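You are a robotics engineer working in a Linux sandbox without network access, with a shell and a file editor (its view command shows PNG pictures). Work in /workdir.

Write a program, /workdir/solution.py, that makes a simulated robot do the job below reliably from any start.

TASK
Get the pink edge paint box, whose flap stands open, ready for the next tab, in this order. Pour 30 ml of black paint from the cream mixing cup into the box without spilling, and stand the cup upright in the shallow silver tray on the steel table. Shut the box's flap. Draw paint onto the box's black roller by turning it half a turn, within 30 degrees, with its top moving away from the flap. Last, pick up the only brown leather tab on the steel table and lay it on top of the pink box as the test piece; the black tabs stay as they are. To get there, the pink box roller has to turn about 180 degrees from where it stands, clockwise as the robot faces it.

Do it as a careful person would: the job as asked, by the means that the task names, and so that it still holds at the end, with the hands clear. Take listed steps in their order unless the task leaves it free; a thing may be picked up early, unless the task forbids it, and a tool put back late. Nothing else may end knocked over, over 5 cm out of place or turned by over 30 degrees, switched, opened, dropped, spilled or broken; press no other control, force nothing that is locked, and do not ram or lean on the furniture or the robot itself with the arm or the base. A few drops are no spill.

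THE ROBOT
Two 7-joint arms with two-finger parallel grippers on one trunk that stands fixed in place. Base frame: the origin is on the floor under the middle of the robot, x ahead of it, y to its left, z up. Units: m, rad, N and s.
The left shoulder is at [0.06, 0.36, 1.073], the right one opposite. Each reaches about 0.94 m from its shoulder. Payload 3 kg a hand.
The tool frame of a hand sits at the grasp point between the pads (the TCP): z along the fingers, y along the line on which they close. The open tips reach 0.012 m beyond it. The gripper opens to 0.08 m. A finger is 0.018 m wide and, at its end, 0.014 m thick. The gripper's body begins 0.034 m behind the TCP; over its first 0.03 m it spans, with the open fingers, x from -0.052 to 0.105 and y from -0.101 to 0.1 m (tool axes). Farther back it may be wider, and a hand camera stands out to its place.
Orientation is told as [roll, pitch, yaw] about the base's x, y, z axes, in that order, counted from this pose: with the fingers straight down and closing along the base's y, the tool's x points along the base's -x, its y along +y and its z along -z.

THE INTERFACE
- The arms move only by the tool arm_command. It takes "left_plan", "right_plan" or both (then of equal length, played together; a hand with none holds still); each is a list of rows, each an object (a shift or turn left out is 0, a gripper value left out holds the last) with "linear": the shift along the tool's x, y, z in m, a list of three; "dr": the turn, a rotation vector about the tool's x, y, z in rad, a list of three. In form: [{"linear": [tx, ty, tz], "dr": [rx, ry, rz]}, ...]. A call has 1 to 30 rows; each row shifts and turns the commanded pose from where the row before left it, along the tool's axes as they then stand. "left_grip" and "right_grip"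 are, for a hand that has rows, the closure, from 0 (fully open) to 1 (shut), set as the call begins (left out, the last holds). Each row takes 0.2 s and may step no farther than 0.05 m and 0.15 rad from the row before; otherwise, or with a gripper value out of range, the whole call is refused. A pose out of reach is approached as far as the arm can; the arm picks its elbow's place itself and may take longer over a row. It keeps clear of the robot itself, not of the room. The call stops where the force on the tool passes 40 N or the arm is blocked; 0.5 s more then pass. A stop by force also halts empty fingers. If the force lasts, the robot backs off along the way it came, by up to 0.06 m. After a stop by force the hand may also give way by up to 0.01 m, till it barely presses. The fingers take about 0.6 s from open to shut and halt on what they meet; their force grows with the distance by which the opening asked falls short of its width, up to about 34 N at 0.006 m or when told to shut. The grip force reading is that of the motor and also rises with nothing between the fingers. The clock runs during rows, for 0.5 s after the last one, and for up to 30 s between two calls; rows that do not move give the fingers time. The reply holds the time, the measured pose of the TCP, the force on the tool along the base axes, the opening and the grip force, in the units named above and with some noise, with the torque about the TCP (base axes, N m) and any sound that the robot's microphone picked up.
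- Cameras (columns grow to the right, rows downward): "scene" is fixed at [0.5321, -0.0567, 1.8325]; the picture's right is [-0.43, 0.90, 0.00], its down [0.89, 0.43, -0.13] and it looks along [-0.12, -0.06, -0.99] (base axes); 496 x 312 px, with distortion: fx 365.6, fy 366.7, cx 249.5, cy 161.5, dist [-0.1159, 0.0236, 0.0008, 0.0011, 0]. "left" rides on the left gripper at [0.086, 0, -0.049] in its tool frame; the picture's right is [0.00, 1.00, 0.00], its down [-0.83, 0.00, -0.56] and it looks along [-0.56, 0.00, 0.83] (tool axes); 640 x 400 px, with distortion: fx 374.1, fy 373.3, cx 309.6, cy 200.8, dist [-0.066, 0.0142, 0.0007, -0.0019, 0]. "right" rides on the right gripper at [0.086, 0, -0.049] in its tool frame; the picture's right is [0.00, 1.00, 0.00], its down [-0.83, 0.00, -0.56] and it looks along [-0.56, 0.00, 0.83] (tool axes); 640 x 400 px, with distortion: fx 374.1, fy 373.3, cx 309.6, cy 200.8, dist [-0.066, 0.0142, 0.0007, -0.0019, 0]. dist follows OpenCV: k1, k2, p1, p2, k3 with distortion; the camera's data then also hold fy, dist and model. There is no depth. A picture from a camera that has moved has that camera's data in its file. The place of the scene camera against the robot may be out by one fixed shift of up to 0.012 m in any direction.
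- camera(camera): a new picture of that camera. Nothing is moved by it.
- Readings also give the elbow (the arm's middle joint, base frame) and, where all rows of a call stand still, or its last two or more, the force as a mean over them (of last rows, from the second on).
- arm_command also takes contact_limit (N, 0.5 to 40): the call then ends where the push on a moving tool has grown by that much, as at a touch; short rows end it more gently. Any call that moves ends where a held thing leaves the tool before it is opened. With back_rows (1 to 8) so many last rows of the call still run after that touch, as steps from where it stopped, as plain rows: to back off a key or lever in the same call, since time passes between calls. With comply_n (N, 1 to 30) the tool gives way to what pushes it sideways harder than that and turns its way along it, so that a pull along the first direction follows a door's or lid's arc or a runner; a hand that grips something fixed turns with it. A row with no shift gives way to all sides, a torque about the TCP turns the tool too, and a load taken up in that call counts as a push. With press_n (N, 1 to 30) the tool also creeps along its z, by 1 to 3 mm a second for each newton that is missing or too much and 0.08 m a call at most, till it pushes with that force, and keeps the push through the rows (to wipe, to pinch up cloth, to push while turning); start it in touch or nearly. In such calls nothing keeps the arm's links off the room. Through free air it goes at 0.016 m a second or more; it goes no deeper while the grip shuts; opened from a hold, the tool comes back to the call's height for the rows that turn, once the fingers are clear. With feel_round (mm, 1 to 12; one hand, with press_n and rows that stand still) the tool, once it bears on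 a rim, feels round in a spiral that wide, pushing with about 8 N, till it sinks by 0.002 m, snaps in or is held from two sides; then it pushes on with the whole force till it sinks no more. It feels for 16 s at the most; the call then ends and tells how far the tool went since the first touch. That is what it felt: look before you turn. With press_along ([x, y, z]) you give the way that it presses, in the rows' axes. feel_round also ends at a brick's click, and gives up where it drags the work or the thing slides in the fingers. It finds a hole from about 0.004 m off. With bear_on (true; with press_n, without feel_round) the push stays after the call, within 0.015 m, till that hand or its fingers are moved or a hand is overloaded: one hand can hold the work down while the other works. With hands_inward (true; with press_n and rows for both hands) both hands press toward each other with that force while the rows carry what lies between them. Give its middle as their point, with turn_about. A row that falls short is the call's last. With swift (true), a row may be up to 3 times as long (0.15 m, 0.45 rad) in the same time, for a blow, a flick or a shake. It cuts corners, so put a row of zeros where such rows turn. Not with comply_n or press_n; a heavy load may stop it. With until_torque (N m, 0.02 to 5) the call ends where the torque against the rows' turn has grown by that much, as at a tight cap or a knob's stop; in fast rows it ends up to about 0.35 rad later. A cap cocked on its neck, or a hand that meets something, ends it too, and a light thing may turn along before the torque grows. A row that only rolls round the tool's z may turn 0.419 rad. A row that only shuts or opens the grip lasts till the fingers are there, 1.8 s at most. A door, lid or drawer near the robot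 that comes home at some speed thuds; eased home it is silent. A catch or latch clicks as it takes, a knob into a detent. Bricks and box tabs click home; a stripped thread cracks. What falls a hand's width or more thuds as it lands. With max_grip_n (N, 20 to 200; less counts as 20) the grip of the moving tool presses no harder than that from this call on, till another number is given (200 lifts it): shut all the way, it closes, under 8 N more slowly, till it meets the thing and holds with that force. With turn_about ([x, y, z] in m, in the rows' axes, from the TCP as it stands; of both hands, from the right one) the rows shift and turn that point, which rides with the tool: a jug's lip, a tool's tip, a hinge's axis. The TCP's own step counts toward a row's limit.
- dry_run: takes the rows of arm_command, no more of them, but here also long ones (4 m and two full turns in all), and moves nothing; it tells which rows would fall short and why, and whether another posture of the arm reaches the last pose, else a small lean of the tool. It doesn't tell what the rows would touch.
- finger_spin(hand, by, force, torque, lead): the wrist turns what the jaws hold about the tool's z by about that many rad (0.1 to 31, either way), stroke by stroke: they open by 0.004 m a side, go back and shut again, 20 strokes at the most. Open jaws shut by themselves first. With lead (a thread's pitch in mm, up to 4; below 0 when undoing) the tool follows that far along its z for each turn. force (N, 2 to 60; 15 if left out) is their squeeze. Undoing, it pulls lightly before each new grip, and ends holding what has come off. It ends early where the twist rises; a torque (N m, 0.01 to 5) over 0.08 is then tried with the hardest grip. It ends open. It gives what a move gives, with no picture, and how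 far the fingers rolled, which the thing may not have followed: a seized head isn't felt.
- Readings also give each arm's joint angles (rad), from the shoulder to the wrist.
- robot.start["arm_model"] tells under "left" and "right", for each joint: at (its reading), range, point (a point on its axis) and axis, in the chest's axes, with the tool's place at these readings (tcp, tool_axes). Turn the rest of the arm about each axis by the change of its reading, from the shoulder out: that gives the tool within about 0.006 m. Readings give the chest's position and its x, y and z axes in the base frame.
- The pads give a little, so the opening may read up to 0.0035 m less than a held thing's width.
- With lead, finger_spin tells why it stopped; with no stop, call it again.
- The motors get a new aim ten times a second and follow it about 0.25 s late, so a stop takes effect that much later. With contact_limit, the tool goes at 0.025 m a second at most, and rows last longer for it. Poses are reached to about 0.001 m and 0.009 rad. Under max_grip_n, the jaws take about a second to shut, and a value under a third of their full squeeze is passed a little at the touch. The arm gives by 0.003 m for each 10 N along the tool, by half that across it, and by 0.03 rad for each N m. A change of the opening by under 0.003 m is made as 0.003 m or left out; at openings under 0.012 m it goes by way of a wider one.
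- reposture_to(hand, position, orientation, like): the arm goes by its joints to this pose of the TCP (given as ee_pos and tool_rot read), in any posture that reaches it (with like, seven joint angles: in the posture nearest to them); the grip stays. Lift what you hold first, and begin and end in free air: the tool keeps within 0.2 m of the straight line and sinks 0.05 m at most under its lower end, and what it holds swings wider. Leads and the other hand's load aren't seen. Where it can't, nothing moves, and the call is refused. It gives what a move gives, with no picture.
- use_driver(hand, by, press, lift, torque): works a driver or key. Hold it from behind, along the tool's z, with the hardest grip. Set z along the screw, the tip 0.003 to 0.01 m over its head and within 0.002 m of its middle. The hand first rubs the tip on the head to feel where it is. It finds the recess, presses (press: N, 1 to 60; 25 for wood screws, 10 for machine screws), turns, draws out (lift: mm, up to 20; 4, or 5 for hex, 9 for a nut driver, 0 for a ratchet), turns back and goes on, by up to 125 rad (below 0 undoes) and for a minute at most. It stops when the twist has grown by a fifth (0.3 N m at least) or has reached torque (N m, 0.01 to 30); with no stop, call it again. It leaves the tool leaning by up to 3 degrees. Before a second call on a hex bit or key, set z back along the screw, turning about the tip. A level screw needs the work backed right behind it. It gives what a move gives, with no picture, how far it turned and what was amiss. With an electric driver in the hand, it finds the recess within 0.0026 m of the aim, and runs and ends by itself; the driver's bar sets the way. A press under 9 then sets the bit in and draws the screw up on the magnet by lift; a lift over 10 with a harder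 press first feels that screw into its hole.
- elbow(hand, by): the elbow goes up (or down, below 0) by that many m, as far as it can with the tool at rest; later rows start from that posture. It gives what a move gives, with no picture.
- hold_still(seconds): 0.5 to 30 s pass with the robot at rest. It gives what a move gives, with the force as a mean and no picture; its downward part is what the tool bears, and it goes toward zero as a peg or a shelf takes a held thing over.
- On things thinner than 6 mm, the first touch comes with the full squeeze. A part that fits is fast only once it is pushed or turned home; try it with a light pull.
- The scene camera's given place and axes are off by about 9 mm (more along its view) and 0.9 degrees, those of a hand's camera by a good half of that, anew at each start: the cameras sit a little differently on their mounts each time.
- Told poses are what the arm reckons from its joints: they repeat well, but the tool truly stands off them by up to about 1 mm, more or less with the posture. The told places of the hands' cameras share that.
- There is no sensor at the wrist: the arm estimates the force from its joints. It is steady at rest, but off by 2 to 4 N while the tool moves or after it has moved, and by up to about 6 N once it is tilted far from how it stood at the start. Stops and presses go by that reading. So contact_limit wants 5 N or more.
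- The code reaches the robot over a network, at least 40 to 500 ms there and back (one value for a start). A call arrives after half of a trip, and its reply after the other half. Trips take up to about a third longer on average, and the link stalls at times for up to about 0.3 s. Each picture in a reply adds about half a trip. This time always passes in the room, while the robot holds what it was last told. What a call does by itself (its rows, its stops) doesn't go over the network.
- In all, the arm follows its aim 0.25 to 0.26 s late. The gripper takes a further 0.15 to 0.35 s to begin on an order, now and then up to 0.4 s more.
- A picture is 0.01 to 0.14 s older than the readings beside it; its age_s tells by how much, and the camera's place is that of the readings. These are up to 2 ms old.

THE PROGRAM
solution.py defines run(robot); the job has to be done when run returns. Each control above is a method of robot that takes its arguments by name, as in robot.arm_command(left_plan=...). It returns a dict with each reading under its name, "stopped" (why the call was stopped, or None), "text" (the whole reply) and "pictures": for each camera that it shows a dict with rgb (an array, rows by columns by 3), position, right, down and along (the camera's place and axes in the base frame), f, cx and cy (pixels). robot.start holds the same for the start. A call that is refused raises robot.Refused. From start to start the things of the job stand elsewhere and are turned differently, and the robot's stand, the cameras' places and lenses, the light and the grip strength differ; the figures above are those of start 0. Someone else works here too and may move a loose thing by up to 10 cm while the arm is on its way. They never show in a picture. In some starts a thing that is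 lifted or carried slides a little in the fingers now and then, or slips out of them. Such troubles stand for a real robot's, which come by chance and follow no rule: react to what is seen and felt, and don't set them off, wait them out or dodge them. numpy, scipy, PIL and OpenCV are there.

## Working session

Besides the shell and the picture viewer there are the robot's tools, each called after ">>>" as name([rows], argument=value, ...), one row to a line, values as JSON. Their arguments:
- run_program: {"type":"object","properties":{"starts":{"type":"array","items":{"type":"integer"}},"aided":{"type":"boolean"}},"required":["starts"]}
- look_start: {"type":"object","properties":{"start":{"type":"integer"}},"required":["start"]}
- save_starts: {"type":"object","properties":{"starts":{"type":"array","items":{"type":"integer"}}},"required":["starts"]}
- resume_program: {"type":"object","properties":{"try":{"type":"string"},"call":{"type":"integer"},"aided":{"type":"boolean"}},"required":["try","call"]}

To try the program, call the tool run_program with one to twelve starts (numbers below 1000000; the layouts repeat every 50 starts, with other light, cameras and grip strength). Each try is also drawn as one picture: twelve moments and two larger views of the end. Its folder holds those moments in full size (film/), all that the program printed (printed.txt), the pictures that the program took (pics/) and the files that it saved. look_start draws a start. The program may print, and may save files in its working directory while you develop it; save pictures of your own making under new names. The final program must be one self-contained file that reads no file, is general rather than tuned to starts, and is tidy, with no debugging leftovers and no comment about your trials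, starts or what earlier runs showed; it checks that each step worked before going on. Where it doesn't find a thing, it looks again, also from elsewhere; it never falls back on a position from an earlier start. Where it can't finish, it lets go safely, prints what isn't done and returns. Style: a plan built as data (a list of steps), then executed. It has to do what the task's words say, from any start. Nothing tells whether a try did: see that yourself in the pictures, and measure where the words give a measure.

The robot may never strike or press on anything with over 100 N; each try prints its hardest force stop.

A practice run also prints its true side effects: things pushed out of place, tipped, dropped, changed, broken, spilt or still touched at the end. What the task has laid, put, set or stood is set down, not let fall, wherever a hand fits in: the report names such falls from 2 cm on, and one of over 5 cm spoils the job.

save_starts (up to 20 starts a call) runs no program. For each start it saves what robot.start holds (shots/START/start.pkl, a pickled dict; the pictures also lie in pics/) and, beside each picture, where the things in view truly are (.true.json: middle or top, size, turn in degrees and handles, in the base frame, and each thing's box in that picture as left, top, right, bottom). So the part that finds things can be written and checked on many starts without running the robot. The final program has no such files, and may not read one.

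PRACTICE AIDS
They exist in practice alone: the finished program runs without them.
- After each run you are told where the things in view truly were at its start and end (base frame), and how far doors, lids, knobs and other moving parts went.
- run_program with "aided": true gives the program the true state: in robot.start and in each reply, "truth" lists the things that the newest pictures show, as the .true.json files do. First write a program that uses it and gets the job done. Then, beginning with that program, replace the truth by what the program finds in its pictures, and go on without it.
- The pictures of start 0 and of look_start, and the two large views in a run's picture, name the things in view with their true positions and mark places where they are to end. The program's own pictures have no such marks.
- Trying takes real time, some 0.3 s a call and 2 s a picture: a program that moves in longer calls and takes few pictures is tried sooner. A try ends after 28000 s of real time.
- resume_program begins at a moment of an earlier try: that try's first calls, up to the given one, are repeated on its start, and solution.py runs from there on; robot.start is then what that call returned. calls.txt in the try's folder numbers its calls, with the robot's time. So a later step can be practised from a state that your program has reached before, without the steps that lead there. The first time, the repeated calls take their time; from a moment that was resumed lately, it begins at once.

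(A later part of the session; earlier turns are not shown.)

>>> run_program(starts=[44,8,24,9], aided=true)

```text
start 44: the program ran to its end; ended at 44 s after 32 calls; force stops 0; side effects: none; picture: runs/012_start44/film.png
truly, at the start (base frame, m): mixing cup middle [0.425, -0.247, 0.795], turned 19.0 degrees; edge paint box middle [0.26, -0.194, 0.788], turned -95.0 degrees; drying tray middle [0.791, -0.176, 0.758], turned -9.0 degrees; pink paint box flap middle [0.26, -0.195, 0.838], turned to 115.0 degrees (shut 0.0, open 115.0); pink box roller middle [0.258, -0.224, 0.794], turned to 0.0 degrees (shut 0.0, open 360.0); leather tab middle [0.32, 0.251, 0.751], turned -80.0 degrees; leather tab middle [0.419, 0.042, 0.758], turned 1.0 degrees; leather tab middle [0.409, 0.023, 0.757], turned 5.0 degrees; leather tab middle [0.416, 0.032, 0.756], turned -33.0 degrees; leather tab middle [0.445, 0.03, 0.758], turned -39.0 degrees; leather tab middle [0.408, 0.001, 0.758], turned -36.0 degrees; leather tab middle [0.414, 0.005, 0.757], turned 11.0 degrees; leather tab middle [0.378, -0.017, 0.761], turned 74.0 degrees; leather tab middle [0.416, 0.026, 0.754], turned 3.0 degrees; leather tab middle [0.42, 0.008, 0.755], turned -1.0 degrees; leather tab middle [0.382, 0.03, 0.754], turned 33.0 degrees
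truly, at the end (base frame, m): mixing cup middle [0.425, -0.247, 0.795], turned 19.0 degrees; edge paint box middle [0.26, -0.194, 0.788], turned -95.0 degrees; drying tray middle [0.791, -0.176, 0.758], turned -9.0 degrees; pink paint box flap middle [0.26, -0.195, 0.838], turned to 115.0 degrees (shut 0.0, open 115.0); pink box roller middle [0.258, -0.224, 0.794], turned to 0.0 degrees (shut 0.0, open 360.0); leather tab middle [0.32, 0.251, 0.751], turned -80.0 degrees; wiping rag middle [0.336, 0.143, 0.76], its own corners [[0.257, 0.187, 0.759], [0.262, 0.091, 0.762], [0.41, 0.07, 0.757], [0.402, 0.163, 0.76]], 39% lying open; leather tab middle [0.399, 0.076, 0.751], turned -45.0 degrees; leather tab middle [0.419, 0.042, 0.758], turned 1.0 degrees; leather tab middle [0.382, 0.03, 0.754], turned 33.0 degrees; leather tab middle [0.339, 0.028, 0.751], turned -40.0 degrees; leather tab middle [0.37, 0.025, 0.752], turned 75.0 degrees; leather tab middle [0.416, 0.032, 0.756], turned -33.0 degrees; leather tab middle [0.426, 0.047, 0.753], turned 3.0 degrees; leather tab middle [0.347, 0.014, 0.753], turned -79.0 degrees; leather tab middle [0.409, 0.023, 0.757], turned 5.0 degrees
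truly, parts that move: pink paint box flap turns from 0 (shut) to 115 (open) degrees: 115 at the start, 115 to 115 on the way, 115 at the end; pink box roller turns from 0 (shut) to 360 (open) degrees: 0 at the start, 0 to 0 on the way, 0 at the end
l t=2.4 [0.45 0.33 1.12] az 180 ln 0.0 err [-0.4  0.2  0. ] 0.2 F [-1.1, -0.6, -0.4] op 0.08 q [ 0.37 -0.54 -0.26  2.46 -0.14  1.21  0.2 ] 
r t=4.6 [ 0.2879 -0.194   1.0218] az 180 ln 30.0 err [-0.7 -0.4 -0.1] 0.2 F [1.6, 0.0, 2.8] op 0.08 q [ 0.14 -0.5   0.32  2.64  0.34  1.49  0.27] 
r t=6.4 [ 0.2468 -0.1988  0.9455] az 200 ln 10.0 err [ 0.2  0.2 -0.6] 0.4 F [1.2, 0.1, 1.4] op 0.08 q [ 0.34 -0.75  0.41  3.02  0.38  1.03  0.04] 
r t=9.5 [ 0.26   -0.1484  0.9585] az 270 ln 35.0 err [0.  0.5 0.3] 0.2 F [-0.3, 1.5, -0.4] op 0.08 q [ 0.45 -0.34  0.56  2.68 -0.18  1.26 -0.53] 
r t=12.9 [ 0.3193 -0.2045  0.974 ] az 350 ln 0.0 err [-0.6 -0.6 -0. ] 0.4 F [1.0, -0.2, -0.1] op 0.08 q [ 0.75 -0.68 -0.24  2.96 -0.2   0.86 -2.28] 
r t=14.9 [ 0.4968 -0.2199  1.0816] az 350 ln 30.0 err [ 0.6  0.  -0.7] 0.5 F [-1.8, -0.1, -1.5] op 0.08 q [ 0.5  -0.46 -0.16  2.64 -0.61  0.57 -2.17] 
r t=16.6 [ 0.6227 -0.224   1.0858] az 360 ln 45.0 err [ 0.6 -0.9 -0.1] 0.2 F [-0.2, -0.6, -2.1] op 0.08 q [ 0.32 -0.1  -0.17  2.39 -1.03  0.14 -2.02] 
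r t=18.6 [ 0.7112 -0.1961  0.9573] az 374 ln 45.0 err [ 0.2 -0.3  0. ] 0.2 F [0.0, -2.0, -1.5] op 0.08 q [ 0.1   0.45 -0.    1.87 -1.96 -0.12 -1.29] 
r t=21.6 [ 0.3806 -0.2392  0.9505] az 350 ln 35.0 err [-0.3 -0.3 -0.6] 0.3 F [-0.2, -0.8, -2.6] op 0.08 q [ 0.48 -0.54 -0.23  3.03 -1.43  0.36 -1.4 ] 
r t=22.8 [ 0.425 -0.247  0.89 ] az 350 ln 35.0 err [ 0.1 -0.8 -0.7] 0.3 F [-1.3, -0.6, -1.4] op 0.08 q [ 0.47 -0.13 -0.26  2.79 -2.    0.27 -0.83] 
r t=25.6 [ 0.45 -0.45  1.12] az 350 ln 0.0 err [-0.4  1.  -0.1] 0.3 F [-0.2, 0.9, -0.4] op 0.08 q [ 0.66 -0.69 -0.74  2.41 -0.45  1.3  -2.79] 
l t=29.8 [ 0.2879 -0.194   1.0218] az 180 ln 30.0 err [ 1.1  0.5 -0.3] 0.1 F [-0.9, 0.3, 0.5] op 0.08 q [0.83 0.36 0.24 1.73 0.38 1.35 0.93] 
l t=31.8 [ 0.2224 -0.1907  0.9409] az 175 ln 0.0 err [ 0.4  0.3 -0.4] 0.2 F [0.0, -0.4, 0.5] op 0.08 q [ 1.06  0.25  0.22  2.11 -0.07  0.79  1.25] 
l t=36.2 [ 0.256  -0.2395  0.9585] az 85 ln 35.0 err [-0.2  0.8 -1. ] 0.2 F [-0.3, 1.1, 0.2] op 0.08 q [ 1.1   0.81  0.35  1.16 -0.39  1.82 -0.2 ] 
l t=38.6 [ 0.2949 -0.1648  0.9786] az 40 ln 5.0 err [-0.6  0.2 -0.7] 0.3 F [0.3, -1.2, 0.5] op 0.08 q [ 0.65  0.23  0.55  2.06 -0.26  0.92 -1.1 ] 
l t=43.7 [0.33   0.186  1.0839] az 180 ln 25.0 err [ 0.2 -0.6  0.9] 0.4 F [0.1, 1.0, -0.5] op 0.08 q [ 0.25 -0.47  0.18  2.46  0.24  1.55  0.35]

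start 8: the program ran to its end; ended at 50 s after 32 calls; force stops 0; side effects: none; picture: runs/012_start8/film.png
truly, at the start (base frame, m): mixing cup middle [0.49, -0.28, 0.795], turned -90.0 degrees; edge paint box middle [0.31, -0.244, 0.788], turned -95.0 degrees; drying tray middle [0.884, -0.273, 0.758], turned -164.0 degrees; pink paint box flap middle [0.31, -0.245, 0.838], turned to 115.0 degrees (shut 0.0, open 115.0); pink box roller middle [0.308, -0.274, 0.794], turned to 0.0 degrees (shut 0.0, open 360.0); leather tab middle [0.334, 0.183, 0.751], turned -29.0 degrees; leather tab middle [0.428, -0.067, 0.761], turned 74.0 degrees; leather tab middle [0.435, -0.09, 0.763], turned 6.0 degrees; leather tab middle [0.412, -0.092, 0.761], turned -64.0 degrees; leather tab middle [0.438, -0.075, 0.759], turned -56.0 degrees; leather tab middle [0.458, -0.049, 0.758], turned -36.0 degrees; leather tab middle [0.429, -0.084, 0.758], turned 43.0 degrees; leather tab middle [0.459, -0.027, 0.757], turned 5.0 degrees; leather tab middle [0.397, -0.036, 0.753], turned -79.0 degrees; leather tab middle [0.432, -0.02, 0.754], turned 33.0 degrees; leather tab middle [0.391, -0.095, 0.758], turned 54.0 degrees
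truly, at the end (base frame, m): mixing cup middle [0.49, -0.28, 0.795], turned -90.0 degrees; edge paint box middle [0.31, -0.244, 0.788], turned -95.0 degrees; drying tray middle [0.884, -0.273, 0.758], turned -164.0 degrees; pink paint box flap middle [0.31, -0.245, 0.838], turned to 115.0 degrees (shut 0.0, open 115.0); pink box roller middle [0.308, -0.274, 0.794], turned to 0.0 degrees (shut 0.0, open 360.0); leather tab middle [0.334, 0.183, 0.751], turned -29.0 degrees; wiping rag middle [0.386, 0.093, 0.76], its own corners [[0.307, 0.137, 0.759], [0.312, 0.041, 0.762], [0.46, 0.02, 0.757], [0.452, 0.113, 0.76]], 39% lying open; leather tab middle [0.449, 0.026, 0.751], turned -45.0 degrees; leather tab middle [0.469, -0.008, 0.758], turned 1.0 degrees; leather tab middle [0.432, -0.02, 0.754], turned 33.0 degrees; leather tab middle [0.389, -0.023, 0.751], turned -40.0 degrees; leather tab middle [0.42, -0.025, 0.752], turned 75.0 degrees; leather tab middle [0.466, -0.018, 0.756], turned -33.0 degrees; leather tab middle [0.476, -0.004, 0.753], turned 3.0 degrees; leather tab middle [0.397, -0.036, 0.753], turned -79.0 degrees; leather tab middle [0.459, -0.027, 0.757], turned 5.0 degrees
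truly, parts that move: pink paint box flap turns from 0 (shut) to 115 (open) degrees: 115 at the start, 115 to 115 on the way, 115 at the end; pink box roller turns from 0 (shut) to 360 (open) degrees: 0 at the start, 0 to 0 on the way, 0 at the end
l t=2.7 [0.45 0.33 1.12] az 180 ln 0.0 err [-0.6  0.   0.6] 0.2 F [0.1, -0.7, 0.5] op 0.08 q [ 0.42 -0.55 -0.3   2.45 -0.16  1.22  0.22] 
r t=4.6 [ 0.3379 -0.244   1.0218] az 180 ln 30.0 err [-0.4  0.1 -0.5] 0.3 F [0.5, -1.7, 1.7] op 0.08 q [ 0.18 -0.38  0.11  2.56  0.18  1.47  0.21] 
r t=6.8 [ 0.2968 -0.2488  0.9455] az 200 ln 10.0 err [-0.2 -0.6 -0.4] 0.2 F [-1.1, 0.1, 1.3] op 0.08 q [ 0.29 -0.64  0.16  2.99  0.13  0.96 -0.02] 
r t=10.2 [ 0.31   -0.1984  0.9585] az 270 ln 35.0 err [ 0.4 -0.1 -0. ] 0.4 F [-0.2, 0.2, 1.0] op 0.08 q [ 0.48 -0.34  0.34  2.72 -0.34  1.21 -0.6 ] 
r t=13.9 [ 0.3693 -0.2545  0.974 ] az 350 ln 0.0 err [ 0.1 -0.4  0.4] 0.2 F [1.2, -1.8, 0.4] op 0.08 q [ 0.75 -0.61 -0.47  2.88 -0.35  0.85 -2.38] 
r t=16.3 [ 0.5468 -0.2699  1.0816] az 350 ln 30.0 err [-0.   0.   0.1] 0.4 F [1.0, 0.7, 0.1] op 0.08 q [ 0.6  -0.37 -0.4   2.55 -0.67  0.53 -2.27] 
r t=18.4 [ 0.6727 -0.274   1.0858] az 360 ln 45.0 err [-0.  -0.8 -0.4] 0.2 F [1.2, 0.4, 1.4] op 0.08 q [ 0.54  0.01 -0.49  2.31 -0.76  0.05 -2.35] 
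r t=21.0 [ 0.8021 -0.2816  0.9573] az 366 ln 45.0 err [-0.1 -1.5  0. ] 0.4 F [-0.3, -0.6, 0.9] op 0.08 q [ 0.05  0.57 -0.02  1.9  -0.47 -0.11 -2.71] 
r t=24.1 [ 0.4456 -0.2722  0.9505] az 350 ln 35.0 err [ 0.3  0.4 -1.3] 0.5 F [2.2, 0.0, -1.0] op 0.08 q [ 2.67  0.39 -2.11  3.    0.66 -0.14 -3.03] 
r t=26.3 [ 0.49 -0.28  0.89] az 350 ln 35.0 err [-0.2  0.2 -0.9] 0.3 F [0.1, 0.7, -0.3] op 0.08 q [ 1.55  0.28 -1.18  2.89  0.24 -0.38 -2.75] 
r t=30.2 [ 0.45 -0.45  1.12] az 350 ln 0.0 err [ 0.6  0.3 -1.2] 0.2 F [-0.9, -0.5, 1.6] op 0.08 q [ 2.26  0.58 -2.58  2.42  0.32  1.24 -3.47] 
l t=34.0 [ 0.3379 -0.244   1.0218] az 180 ln 30.0 err [ 0.5 -0.2 -0.6] 0.2 F [2.1, -0.9, 1.1] op 0.08 q [0.88 0.6  0.18 1.36 0.35 1.48 0.96] 
l t=36.1 [ 0.2724 -0.2407  0.9409] az 175 ln 0.0 err [ 0.9  0.  -0.3] 0.4 F [-1.5, 0.0, 1.3] op 0.08 q [ 1.14  0.41  0.1   1.86 -0.05  0.87  1.18] 
l t=39.9 [ 0.306  -0.2895  0.9585] az 85 ln 35.0 err [-4.8  6.9 -3.5] 13.9 F [-0.8, 2.3, 2.2] op 0.08 q [ 1.18  1.17  0.22  0.48 -0.28  2.02 -0.17] MISS None
l t=43.4 [ 0.3449 -0.2148  0.9786] az 40 ln 5.0 err [-0.2  0.4  0.6] 0.4 F [-1.1, 0.8, -0.2] op 0.08 q [ 0.82  0.4   0.35  1.78 -0.26  1.02 -1.16] 
l t=48.8 [0.38   0.136  1.0839] az 180 ln 25.0 err [0.4 0.1 0.5] 0.2 F [0.8, -1.9, 1.5] op 0.08 q [ 0.5  -0.25  0.    2.27  0.21  1.5   0.45]

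start 24: the program ran to its end; ended at 42 s after 32 calls; force stops 0; side effects: none; picture: runs/012_start24/film.png
truly, at the start (base frame, m): mixing cup middle [0.783, -0.19, 0.795], turned -60.0 degrees; edge paint box middle [0.46, -0.144, 0.788], turned -95.0 degrees; drying tray middle [0.932, -0.143, 0.758], turned -89.0 degrees; pink paint box flap middle [0.46, -0.145, 0.838], turned to 115.0 degrees (shut 0.0, open 115.0); pink box roller middle [0.458, -0.174, 0.794], turned to 0.0 degrees (shut 0.0, open 360.0); leather tab middle [0.619, 0.092, 0.758], turned 1.0 degrees; leather tab middle [0.645, 0.08, 0.758], turned -39.0 degrees; leather tab middle [0.672, 0.09, 0.758], turned -68.0 degrees; leather tab middle [0.616, 0.082, 0.756], turned -33.0 degrees; leather tab middle [0.661, 0.09, 0.756], turned 33.0 degrees; leather tab middle [0.599, 0.126, 0.751], turned -45.0 degrees; leather tab middle [0.626, 0.097, 0.753], turned 3.0 degrees; leather tab middle [0.609, 0.073, 0.757], turned 5.0 degrees; leather tab middle [0.662, 0.094, 0.752], turned 7.0 degrees; leather tab middle [0.616, 0.076, 0.754], turned 3.0 degrees; leather tab middle [0.694, 0.098, 0.754], turned 14.0 degrees
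truly, at the end (base frame, m): mixing cup middle [0.783, -0.19, 0.795], turned -60.0 degrees; edge paint box middle [0.46, -0.144, 0.788], turned -95.0 degrees; drying tray middle [0.932, -0.143, 0.758], turned -89.0 degrees; pink paint box flap middle [0.46, -0.145, 0.838], turned to 115.0 degrees (shut 0.0, open 115.0); pink box roller middle [0.458, -0.174, 0.794], turned to 0.0 degrees (shut 0.0, open 360.0); leather tab middle [0.415, 0.129, 0.751], turned 36.0 degrees; wiping rag middle [0.536, 0.193, 0.76], its own corners [[0.457, 0.237, 0.759], [0.462, 0.141, 0.762], [0.61, 0.12, 0.757], [0.602, 0.213, 0.76]], 39% lying open; leather tab middle [0.599, 0.126, 0.751], turned -45.0 degrees; leather tab middle [0.619, 0.092, 0.758], turned 1.0 degrees; leather tab middle [0.582, 0.08, 0.754], turned 33.0 degrees; leather tab middle [0.539, 0.078, 0.751], turned -40.0 degrees; leather tab middle [0.57, 0.075, 0.752], turned 75.0 degrees; leather tab middle [0.616, 0.082, 0.756], turned -33.0 degrees; leather tab middle [0.626, 0.097, 0.753], turned 3.0 degrees; leather tab middle [0.547, 0.064, 0.753], turned -79.0 degrees; leather tab middle [0.609, 0.073, 0.757], turned 5.0 degrees
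truly, parts that move: pink paint box flap turns from 0 (shut) to 115 (open) degrees: 115 at the start, 115 to 115 on the way, 115 at the end; pink box roller turns from 0 (shut) to 360 (open) degrees: 0 at the start, 0 to 0 on the way, 0 at the end
l t=2.7 [0.45 0.33 1.12] az 180 ln 0.0 err [ 1.5 -0.2 -0.5] 0.0 F [-0.7, 0.3, 0.6] op 0.0799 q [ 0.16 -0.52 -0.07  2.45 -0.04  1.2   0.11] 
r t=4.3 [ 0.4879 -0.144   1.0218] az 180 ln 30.0 err [ 0.4  0.2 -0.5] 0.2 F [-1.1, 0.3, -0.8] op 0.0799 q [0.18 0.15 0.22 1.98 0.17 1.51 0.35] 
r t=6.0 [ 0.4468 -0.1488  0.9455] az 200 ln 10.0 err [ 0.2 -0.6  0.1] 0.3 F [0.6, -0.2, 1.2] op 0.0799 q [ 0.23 -0.04  0.26  2.44  0.05  0.91  0.11] 
r t=9.1 [ 0.46   -0.0984  0.9585] az 270 ln 35.0 err [-0.7 -0.1  0.2] 0.3 F [-0.7, -1.7, -0.7] op 0.0799 q [ 0.38  0.19  0.38  2.13 -0.52  1.33 -0.55] 
r t=12.3 [ 0.5193 -0.1545  0.974 ] az 350 ln 0.0 err [-0.1 -0.4 -0.6] 0.3 F [-0.7, 0.1, -0.1] op 0.0799 q [ 0.22 -0.    0.2   2.34  0.    0.8  -2.55] 
r t=14.5 [ 0.6968 -0.1699  1.0816] az 350 ln 30.0 err [-0.4 -0.1  0.1] 0.2 F [-0.2, -0.3, 0.4] op 0.0799 q [ 0.2   0.16  0.12  1.99 -0.49  0.58 -2.29] 
r t=16.4 [ 0.8227 -0.174   1.0858] az 360 ln 45.0 err [ 0.2 -0.5  0.8] 0.1 F [-0.6, -1.0, -0.5] op 0.0799 q [ 0.16  0.46  0.07  1.66 -0.65  0.3  -2.37] 
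r t=18.1 [ 0.8521 -0.1629  0.9573] az 374 ln 45.0 err [ 0.3 -0.2  0.6] 0.3 F [-0.1, -0.5, 0.3] op 0.0799 q [ 0.02  0.77  0.2   1.54 -0.69  0.08 -2.61] 
r t=19.8 [ 0.7386 -0.1822  0.9505] az 350 ln 35.0 err [ 0.  -0.3  0.7] 0.2 F [0.3, -0.8, 0.8] op 0.0799 q [ 0.43  0.45 -0.21  1.96 -0.72  0.24 -2.04] 
r t=21.0 [ 0.783 -0.19   0.89 ] az 350 ln 35.0 err [-0.3  0.1 -0.1] 0.2 F [-1.3, -1.4, 0.3] op 0.0799 q [ 0.37  0.67 -0.19  1.77 -0.7   0.19 -2.06] 
r t=24.4 [ 0.45 -0.45  1.12] az 350 ln 0.0 err [ 0.6 -0.2 -1.5] 0.6 F [0.4, -0.1, -0.7] op 0.0799 q [-0.15 -0.49 -0.08  2.44 -0.03  1.18 -3.17] 
l t=28.3 [ 0.4879 -0.144   1.0218] az 180 ln 30.0 err [0.1 0.3 1. ] 0.2 F [0.4, 0.4, -0.3] op 0.0799 q [0.55 0.68 0.3  1.22 0.19 1.63 0.8 ] 
l t=30.8 [ 0.4224 -0.1407  0.9409] az 175 ln 0.0 err [-0.3  0.   0.8] 0.3 F [1.4, -0.5, 1.5] op 0.0799 q [ 0.71  0.37  0.25  1.94 -0.12  0.86  0.93] 
l t=34.0 [ 0.456  -0.1895  0.9585] az 85 ln 35.0 err [-5.1  6.9 -3. ] 14.2 F [2.5, 0.3, 0.4] op 0.0799 q [ 0.82  0.89  0.35  1.02 -0.43  1.77 -0.29] MISS None
l t=36.8 [ 0.4949 -0.1148  0.9786] az 40 ln 5.0 err [-0.6 -0.3  0.6] 0.1 F [0.3, -0.3, 0.0] op 0.0799 q [ 0.33  0.44  0.59  1.79 -0.39  1.01 -1.36] 
l t=41.7 [0.53   0.236  1.0839] az 180 ln 25.0 err [ 0.4 -0.3  0.4] 0.4 F [-0.8, -1.3, -0.4] op 0.0799 q [0.05 0.08 0.17 1.9  0.09 1.6  0.21]

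start 9: the program ran to its end; ended at 43 s after 32 calls; force stops 0; side effects: none; picture: runs/012_start9/film.png
truly, at the start (base frame, m): mixing cup middle [0.65, -0.194, 0.795], turned -23.0 degrees; edge paint box middle [0.46, -0.144, 0.788], turned -95.0 degrees; drying tray middle [0.8, -0.195, 0.758], turned 0.0 degrees; pink paint box flap middle [0.46, -0.145, 0.838], turned to 115.0 degrees (shut 0.0, open 115.0); pink box roller middle [0.458, -0.174, 0.794], turned to 0.0 degrees (shut 0.0, open 360.0); leather tab middle [0.498, 0.35, 0.751], turned 128.0 degrees; wiping rag middle [0.536, 0.193, 0.76], its own corners [[0.457, 0.237, 0.759], [0.462, 0.141, 0.762], [0.61, 0.12, 0.757], [0.602, 0.213, 0.76]], 39% lying open; leather tab middle [0.619, 0.092, 0.758], turned 1.0 degrees; leather tab middle [0.599, 0.126, 0.751], turned -45.0 degrees; leather tab middle [0.582, 0.08, 0.754], turned 33.0 degrees; leather tab middle [0.616, 0.082, 0.756], turned -33.0 degrees; leather tab middle [0.609, 0.073, 0.757], turned 5.0 degrees; leather tab middle [0.57, 0.075, 0.752], turned 75.0 degrees; leather tab middle [0.626, 0.097, 0.753], turned 3.0 degrees; leather tab middle [0.539, 0.078, 0.751], turned -40.0 degrees; leather tab middle [0.616, 0.076, 0.754], turned 3.0 degrees
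truly, at the end (base frame, m): mixing cup middle [0.65, -0.194, 0.795], turned -23.0 degrees; edge paint box middle [0.46, -0.144, 0.788], turned -95.0 degrees; drying tray middle [0.8, -0.195, 0.758], turned 0.0 degrees; pink paint box flap middle [0.46, -0.145, 0.838], turned to 115.0 degrees (shut 0.0, open 115.0); pink box roller middle [0.458, -0.174, 0.794], turned to 0.0 degrees (shut 0.0, open 360.0); leather tab middle [0.498, 0.35, 0.751], turned 128.0 degrees; wiping rag middle [0.536, 0.193, 0.76], its own corners [[0.457, 0.237, 0.759], [0.462, 0.141, 0.762], [0.61, 0.12, 0.757], [0.602, 0.213, 0.76]], 39% lying open; leather tab middle [0.599, 0.126, 0.751], turned -45.0 degrees; leather tab middle [0.619, 0.092, 0.758], turned 1.0 degrees; leather tab middle [0.539, 0.078, 0.751], turned -40.0 degrees; leather tab middle [0.582, 0.08, 0.754], turned 33.0 degrees; leather tab middle [0.57, 0.075, 0.752], turned 75.0 degrees; leather tab middle [0.616, 0.082, 0.756], turned -33.0 degrees; leather tab middle [0.626, 0.097, 0.753], turned 3.0 degrees; leather tab middle [0.547, 0.064, 0.753], turned -79.0 degrees; leather tab middle [0.609, 0.073, 0.757], turned 5.0 degrees
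truly, parts that move: pink paint box flap turns from 0 (shut) to 115 (open) degrees: 115 at the start, 115 to 115 on the way, 115 at the end; pink box roller turns from 0 (shut) to 360 (open) degrees: 0 at the start, 0 to 0 on the way, 0 at the end
l t=1.8 [0.45 0.33 1.12] az 180 ln 0.0 err [ 0.2 -0.1 -0.3] 0.3 F [0.7, -0.6, -0.2] op 0.08 q [ 0.17 -0.52 -0.08  2.46 -0.04  1.2   0.11] 
r t=4.6 [ 0.4879 -0.144   1.0218] az 180 ln 30.0 err [-0.  -0.4 -0.2] 0.1 F [0.2, 2.4, 1.0] op 0.08 q [0.16 0.14 0.23 1.99 0.16 1.5  0.35] 
r t=7.2 [ 0.4468 -0.1488  0.9455] az 200 ln 10.0 err [ 0.5 -0.3  0.4] 0.4 F [-1.0, 0.4, 1.5] op 0.08 q [ 0.21 -0.04  0.28  2.44  0.05  0.92  0.11] 
r t=10.3 [ 0.46   -0.0984  0.9585] az 270 ln 35.0 err [-0.2  0.4 -0.2] 0.4 F [3.4, 1.6, -0.1] op 0.08 q [ 0.36  0.19  0.39  2.14 -0.52  1.32 -0.55] 
r t=13.7 [ 0.5193 -0.1545  0.974 ] az 350 ln 0.0 err [ 0.6  0.3 -0.5] 0.4 F [-0.1, 0.3, -0.1] op 0.08 q [ 0.2   0.    0.22  2.34  0.    0.8  -2.56] 
r t=15.8 [ 0.6968 -0.1699  1.0816] az 350 ln 30.0 err [ 0.9 -0.6  0.3] 0.5 F [-0.7, -0.2, 0.4] op 0.08 q [ 0.18  0.16  0.14  1.98 -0.49  0.59 -2.3 ] 
r t=17.7 [ 0.8227 -0.174   1.0858] az 360 ln 45.0 err [-0.1  0.2  0.3] 0.3 F [2.5, -0.7, -1.0] op 0.08 q [ 0.15  0.46  0.08  1.66 -0.67  0.3  -2.36] 
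r t=20.1 [ 0.7197 -0.2129  0.9573] az 373 ln 45.0 err [-0.3  0.   0.6] 0.0 F [1.4, -1.5, 0.9] op 0.08 q [ 0.46  0.46 -0.43  2.08 -0.99 -0.28 -2.14] 
r t=21.9 [ 0.6056 -0.1862  0.9505] az 350 ln 35.0 err [-0.8  0.1 -0.1] 0.2 F [0.7, -0.5, 0.8] op 0.08 q [ 1.3   0.26 -1.04  2.4  -0.79  0.08 -1.86] 
r t=23.1 [ 0.65  -0.194  0.89 ] az 350 ln 35.0 err [-0.3  0.  -0.7] 0.3 F [0.1, 1.1, 2.1] op 0.08 q [ 0.96  0.49 -0.76  2.27 -0.65 -0.05 -1.94] 
r t=26.0 [ 0.45 -0.45  1.12] az 350 ln 0.0 err [-0.6 -0.1 -0.1] 0.5 F [2.8, 1.4, 1.4] op 0.08 q [ 0.54 -0.64 -0.65  2.42 -0.38  1.26 -2.87] 
l t=29.2 [ 0.4879 -0.144   1.0218] az 180 ln 30.0 err [-0.  -0.3 -0.8] 0.3 F [0.8, 1.5, -0.9] op 0.08 q [0.56 0.68 0.3  1.22 0.18 1.63 0.8 ] 
l t=31.1 [ 0.4224 -0.1407  0.9409] az 175 ln 0.0 err [0.7 0.  0.5] 0.3 F [1.3, -0.4, 0.1] op 0.08 q [ 0.71  0.37  0.25  1.93 -0.12  0.86  0.94] 
l t=34.5 [ 0.456  -0.1895  0.9585] az 85 ln 35.0 err [-5.5  6.9 -3. ] 14.2 F [-0.6, 1.0, 2.2] op 0.08 q [ 0.82  0.88  0.35  1.02 -0.43  1.77 -0.3 ] MISS None
l t=37.5 [ 0.4949 -0.1148  0.9786] az 40 ln 5.0 err [0.  0.6 0.7] 0.1 F [0.0, 0.3, -0.7] op 0.08 q [ 0.34  0.44  0.58  1.79 -0.39  1.01 -1.36] 
l t=42.5 [0.53   0.236  1.0839] az 180 ln 25.0 err [-0.9 -0.2  0.8] 0.2 F [1.3, 0.8, -1.0] op 0.08 q [0.06 0.07 0.17 1.9  0.08 1.59 0.21]
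```

```bash
cd /workdir && ls . src dev runs && cat src/10_head.py src/20_cam.py src/50_arm.py dev/build.py
```

```text
.:
dev
pics
runs
shots
solution.py
src
start0
tmp

dev:
base.py
build.py
cam.py
collect.py
m1.py
m2.py
m3.py
m4.py
m5.py
mont.py

runs:
004_start14
005_start0
006_start0
007_start0
008_start0
009_start0
010_start0
011_start0
012_start24
012_start44
012_start8
012_start9

src:
10_head.py
20_cam.py
50_arm.py
"""Ready the edge paint box: pour, stand the cup in the tray, shut the flap, turn the roller, lay the tab."""
import math

import cv2
import numpy as np
from scipy.ndimage import gaussian_filter, gaussian_filter1d, map_coordinates
from scipy.optimize import brentq, least_squares
from scipy.spatial.transform import Rotation

UP = np.array([0.0, 0.0, 1.0])

# The robot. Lengths are in m and named angles in degrees.
FINGERS_DOWN = np.diag([-1.0, 1.0, -1.0])
SHOULDER = {"left": np.array([0.06, 0.36, 1.073]), "right": np.array([0.06, -0.36, 1.073])}
CAMERA_AT = np.array([0.086, 0.0, -0.049])
CAMERA_ALONG = np.array([-0.5623, 0.0, 0.827])
CAMERA_LEAN = 34.2
TIP = 0.012
FULL_OPENING = 0.08


class Trouble(Exception):
    """A step did not work."""


def turn(vector):
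    return Rotation.from_rotvec(vector).as_matrix()


def heading(degrees):
    return np.array([math.cos(math.radians(degrees)), math.sin(math.radians(degrees)), 0.0])


def bearing(vector):
    return math.degrees(math.atan2(vector[1], vector[0]))


def wrap(degrees, period=360.0):
    return (degrees + period / 2) % period - period / 2


def hand_axes(azimuth, lean):
    """Tool axes with the hand's camera toward `azimuth` and the fingers leaning that way by `lean`."""
    return turn(UP * math.radians(azimuth - 180)) @ FINGERS_DOWN @ turn([0, math.radians(lean), 0])


# ---------------------------------------------------------------- pictures

class View:
    """A picture with its camera; `mount` corrects the camera's shift and turn, in its own axes."""

    def __init__(self, picture, mount=np.zeros(6)):
        self.picture = picture
        self.rgb = np.asarray(picture["rgb"], np.float32)
        u, _, vt = np.linalg.svd(np.column_stack([picture["right"], picture["down"], picture["along"]]))
        self.told = (np.array(picture["position"], float), u @ vt)
        self.focal = np.array([picture["f"], picture.get("fy", picture["f"])], float)
        self.middle = np.array([picture["cx"], picture["cy"]], float)
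        self.dist = np.array(picture.get("dist", np.zeros(5)), float)
        self.remount(mount)

    def remount(self, mount):
        self.position = self.told[0] + self.told[1] @ mount[:3]
        self.axes = self.told[1] @ turn(mount[3:6])

    def project(self, points):
        c = (np.asarray(points, float) - self.position) @ self.axes
        depth = np.maximum(c[..., 2], 1e-3)
        x, y = np.clip(c[..., 0] / depth, -1.5, 1.5), np.clip(c[..., 1] / depth, -1.5, 1.5)
        k1, k2, p1, p2, k3 = self.dist
        r2 = x * x + y * y
        gain = 1 + r2 * (k1 + r2 * (k2 + r2 * k3))
        bent = [x * gain + 2 * p1 * x * y + p2 * (r2 + 2 * x * x), y * gain + p1 * (r2 + 2 * y * y) + 2 * p2 * x * y]
        return np.stack(bent, -1) * self.focal + self.middle

    def on_level(self, pixels, z):
        """Where the rays of these pixels meet the height z."""
        lens = np.array([[self.focal[0], 0, self.middle[0]], [0, self.focal[1], self.middle[1]], [0, 0, 1]])
        flat = cv2.undistortPoints(np.asarray(pixels, float).reshape(-1, 1, 2), lens, self.dist).reshape(-1, 2)
        rays = np.c_[flat, np.ones(len(flat))] @ self.axes.T
        return self.position + rays * ((z - self.position[2]) / np.minimum(rays[:, 2:], -1e-3))

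    def shows(self, pixels, margin=2):
        rows, columns = self.rgb.shape[:2]
        return ((pixels >= margin) & (pixels <= np.array([columns, rows]) - 1 - margin)).all(-1)

    def level_map(self, middle, half, cell):
        """The picture laid flat at the height of `middle`, rows along x: colours, which are seen, places."""
        steps = np.arange(-round(half / cell), round(half / cell) + 1) * cell
        places = middle + np.stack(np.meshgrid(steps, steps, [0.0], indexing="ij"), -1)[:, :, 0]
        pixels = self.project(places).astype(np.float32)
        colours = cv2.remap(self.rgb, pixels[..., 0], pixels[..., 1], cv2.INTER_LINEAR, borderMode=cv2.BORDER_REPLICATE)
        return colours, self.shows(pixels), places


def sample(image, pixels):
    return map_coordinates(image, [pixels[..., 1], pixels[..., 0]], order=1, mode="nearest")


def peak(values):
    """Index, to a fraction of a step, and height of the highest value along the last axis."""
    i = np.clip(values.argmax(-1), 1, values.shape[-1] - 2)
    a, b, c = (np.take_along_axis(values, (i + k)[..., None], -1)[..., 0] for k in (-1, 0, 1))
    return i + np.clip(0.5 * (a - c) / np.minimum(a - 2 * b + c, -1e-9), -1, 1), b


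# ---------------------------------------------------------------- arms

class Arm:
    """One arm. A pose is (TCP position, azimuth, lean), as in hand_axes; the azimuth does not wrap."""

    def __init__(self, robot, side):
        self.robot, self.side = robot, side
        self.reading = robot.start
        self.mount = np.zeros(6)
        self.aim, self.aim_axes = self.measured()
        self.azimuth, self.lean = 180.0, 0.0
        self.take_angles()

    def read(self, name):
        return self.reading[f"{self.side}_{name}"]

    def measured(self):
        return np.array(self.read("ee_pos")), Rotation.from_euler("xyz", self.read("tool_rot")).as_matrix() @ FINGERS_DOWN

    def take_angles(self):
        ahead = np.cross(UP, self.aim_axes[:, 1])
        self.azimuth += wrap(bearing(ahead) - self.azimuth)
        self.lean = math.degrees(math.atan2(self.aim_axes[:, 2] @ ahead, -self.aim_axes[2, 2]))

    @property
    def pose(self):
        return self.aim.copy(), self.azimuth, self.lean

    def rows(self, poses, speed, spin):
        """Rows from the commanded pose through `poses`, at most `speed` m/s and `spin` degrees/s."""
        rows, place, axes, before = [], self.aim, self.aim_axes, self.pose
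        for pose in poses:
            swing = math.hypot(pose[1] - before[1], pose[2] - before[2])
            count = max(1, math.ceil(5 * max(np.linalg.norm(pose[0] - before[0]) / speed, swing / spin)))
            for share in np.arange(1, count + 1) / count:
                to, azimuth, lean = (a + share * (b - a) for a, b in zip(before, pose))
                to_axes = hand_axes(azimuth, lean)
                rows.append({"linear": (axes.T @ (to - place)).tolist(),
                             "dr": Rotation.from_matrix(axes.T @ to_axes).as_rotvec().tolist()})
                place, axes = to, to_axes
            before = pose
        return rows

    def go(self, *poses, speed=0.2, spin=35.0, opening=None, **options):
        """Move through the poses; returns why the move was stopped, or None."""
        rows = self.rows(poses, speed, spin)
        if opening is not None:
            options[f"{self.side}_grip"] = 1 - opening / FULL_OPENING
        calls = math.ceil(len(rows) / 30)
        for part in np.array_split(np.arange(len(rows)), calls):
            self.reading = self.robot.arm_command(**{f"{self.side}_plan": [rows[i] for i in part]}, **options)
            if self.reading["stopped"]:
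                break
        goal, self.azimuth, self.lean = poses[-1]
        goal_axes = hand_axes(self.azimuth, self.lean)
        place, axes = self.measured()
        twist = Rotation.from_matrix(goal_axes.T @ axes).as_rotvec()
        self.arrived = not self.reading["stopped"] and np.linalg.norm(place - goal) < 0.006 and np.linalg.norm(twist) < 0.03
        #DBG
        LOG(f"{self.side[0]} t={self.reading['time']} {goal.round(4)} az {self.azimuth:.0f} ln {self.lean:.1f} err {(1000*(place-goal)).round(1)} {np.degrees(np.linalg.norm(twist)):.1f} F {self.read('contact_force')} op {self.read('opening')} q {np.round(self.read('joint angles'),2)} {'' if self.arrived else 'MISS ' + str(self.reading['stopped'])[:90]}")
        #END
        trust = 0.4 if self.arrived else 1.0
        self.aim, self.aim_axes = goal + trust * (place - goal), goal_axes @ turn(trust * twist)
        if not self.arrived:
            self.take_angles()
        return self.reading["stopped"]

    def viewpoint(self, target, distance, azimuth, lean):
        """The pose from which the hand's camera looks at `target` from that far."""
        axes = hand_axes(azimuth, lean)
        return target - axes @ (CAMERA_ALONG * distance + CAMERA_AT), azimuth, lean

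    def look(self):
        return View(self.robot.camera(camera=self.side)["pictures"][self.side], self.mount)

import sys,re,glob
# usage: build.py [final | extra-run-file]
arg=sys.argv[1] if len(sys.argv)>1 else ''
s=''.join(open(f).read() for f in sorted(glob.glob('/workdir/src/*.py')))
if arg=='final':
    s=re.sub(r'[ ]*#DBG\n.*?#END\n','',s,flags=re.S)
else:
    s=s.replace('UP = np.array([0.0, 0.0, 1.0])','np.set_printoptions(suppress=True, linewidth=200)\nLOG = print\nUP = np.array([0.0, 0.0, 1.0])',1)
    if arg and arg!='lib': s+='\n\n'+open(arg).read()
s=re.sub(r'\n{4,}','\n\n\n',s).rstrip()+'\n'
open('/workdir/dev/lib.py' if arg=='lib' else '/workdir/solution.py','w').write(s)
compile(s,'solution.py','exec')
```

```bash
cd /workdir && cat dev/collect.py dev/cam.py dev/mont.py
```

```text
def run(robot):
    L, R = Arm(robot, 'left'), Arm(robot, 'right')
    T = {t['name']: t for t in robot.start['truth']}
    box = np.array(T['edge paint box']['centre']) * [1, 1, 0] + UP * 0.808
    L.go((np.array([0.45, 0.33, 1.12]), 180.0, 0.0))
    for d, az, lean in [(0.30, 180, 30), (0.22, 200, 10), (0.24, 270, 35), (0.26, 350, 0)]:
        R.go(R.viewpoint(box, d, az, lean)); R.look()
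    R.go(R.viewpoint(box + [0.26, -0.03, 0], 0.36, 350, 30)); R.look()
    R.go(R.viewpoint(box + [0.46, -0.03, 0], 0.38, 360, 45)); R.look()
    T = {t['name']: t for t in robot.camera(camera='scene')['truth']}
    if 'drying tray' in T:
        tray = np.array(T['drying tray']['centre'])
        az = 360 + bearing(tray - SHOULDER['right'])
        R.go(R.viewpoint(tray, 0.30, az, 45)); R.look()
    if 'mixing cup' in T:
        cup = np.array(T['mixing cup']['centre']) * [1, 1, 0] + UP * 0.84
        R.go(R.viewpoint(cup, 0.2, 350, 35)); R.look()
        R.go((cup + UP * 0.05, 350, 35)); R.look()
    R.go((np.array([0.45, -0.45, 1.12]), 350.0, 0.0))
    for d, az, lean in [(0.30, 180, 30), (0.22, 175, 0), (0.24, 85, 35), (0.26, 40, 5)]:
        L.go(L.viewpoint(box, d, az, lean)); L.look()
    L.go(L.viewpoint(box + [0.08, 0.38, -0.058], 0.42, 180, 25)); L.look()
    robot.camera(camera='scene')
import json, glob, numpy as np, cv2
from scipy.spatial.transform import Rotation as Rot
from scipy.optimize import least_squares
from PIL import Image
def load(png):
    d = json.load(open(png[:-4] + '.json')); d['rgb'] = np.array(Image.open(png).convert('RGB')); return d
class Cam:
    def __init__(s, d, err=np.zeros(6)):
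        s.d = d; s.rgb = d['rgb']
        R = np.column_stack([d['right'], d['down'], d['along']]).astype(float)
        u, _, v = np.linalg.svd(R); R = u @ v
        s.p = np.array(d['position']) + R @ err[:3]
        s.R = R @ Rot.from_rotvec(err[3:6]).as_matrix()
        s.K = np.array([[d['f'], 0, d['cx']], [0, d.get('fy', d['f']), d['cy']], [0, 0, 1.]]); s.dist = np.array(d.get('dist', [0]*5), float)
    def proj(s, P):
        c = (np.asarray(P, float) - s.p) @ s.R
        x, y = c[..., 0] / c[..., 2], c[..., 1] / c[..., 2]
        k1, k2, p1, p2, k3 = s.dist; r2 = x*x + y*y; g = 1 + k1*r2 + k2*r2*r2 + k3*r2**3
        return np.stack([s.K[0,0]*(x*g + 2*p1*x*y + p2*(r2+2*x*x)) + s.K[0,2], s.K[1,1]*(y*g + p1*(r2+2*y*y) + 2*p2*x*y) + s.K[1,2]], -1)
    def ray(s, uv):
        uv = np.asarray(uv, float); n = cv2.undistortPoints(uv.reshape(-1,1,2), s.K, s.dist).reshape(-1,2)
        r = np.c_[n, np.ones(len(n))] @ s.R.T
        return (r / np.linalg.norm(r, axis=1)[:, None]).reshape(uv.shape[:-1] + (3,))
    def onz(s, uv, z):
        r = s.ray(uv); return s.p + r * ((z - s.p[2]) / r[..., 2])[..., None]
def sift_calib(ds, verbose=True):
    sift = cv2.SIFT_create(contrastThreshold=0.02); F = []
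    for d in ds:
        g = cv2.cvtColor(d['rgb'], cv2.COLOR_RGB2GRAY); m = np.full(g.shape, 255, np.uint8); m[315:] = 0
        k, de = sift.detectAndCompute(g, m); F.append((np.array([p.pt for p in k]) - 0.25, de))
    M = []
    for i in range(len(ds)):
        for j in range(i):
            mm = cv2.BFMatcher().knnMatch(F[i][1], F[j][1], k=2)
            mm = [(a.queryIdx, a.trainIdx) for a, b in mm if a.distance < 0.75 * b.distance]
            if len(mm) > 5: mm = np.array(mm); M.append((i, j, F[i][0][mm[:, 0]], F[j][0][mm[:, 1]]))
    def res(e):
        C = [Cam(d, e) for d in ds]; out = []
        for i, j, a, b in M:
            ra, rb = C[i].ray(a), C[j].ray(b); t = C[j].p - C[i].p
            na = np.cross(t, ra); nb = np.cross(t, rb)
            out.append(374 * (na * rb).sum(1) / np.sqrt((na**2).sum(1) + (nb**2).sum(1)))
        return np.concatenate(out)
    e = np.zeros(6)
    for fs in (5, 2, 0.7):
        r = least_squares(res, e, loss='cauchy', f_scale=fs, x_scale=0.005); e = r.x
    rr = res(e)
    if verbose: print('matches', len(rr), 'inl', (abs(rr) < 1.5).sum(), 'med', np.median(abs(rr)), 'e', e.round(4))
    return e
import sys
from PIL import Image
out=sys.argv[1]; cols=int(sys.argv[2]); sc=float(sys.argv[3]); fs=sys.argv[4:]
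ims=[Image.open(f).convert('RGB') for f in fs]
ims=[i.resize((int(i.width*sc),int(i.height*sc)),Image.LANCZOS) for i in ims]
w=max(i.width for i in ims);h=max(i.height for i in ims)
m=Image.new('RGB',(w*cols,h*((len(ims)+cols-1)//cols)))
for k,i in enumerate(ims): m.paste(i,((k%cols)*w,(k//cols)*h))
m.save(out)
```

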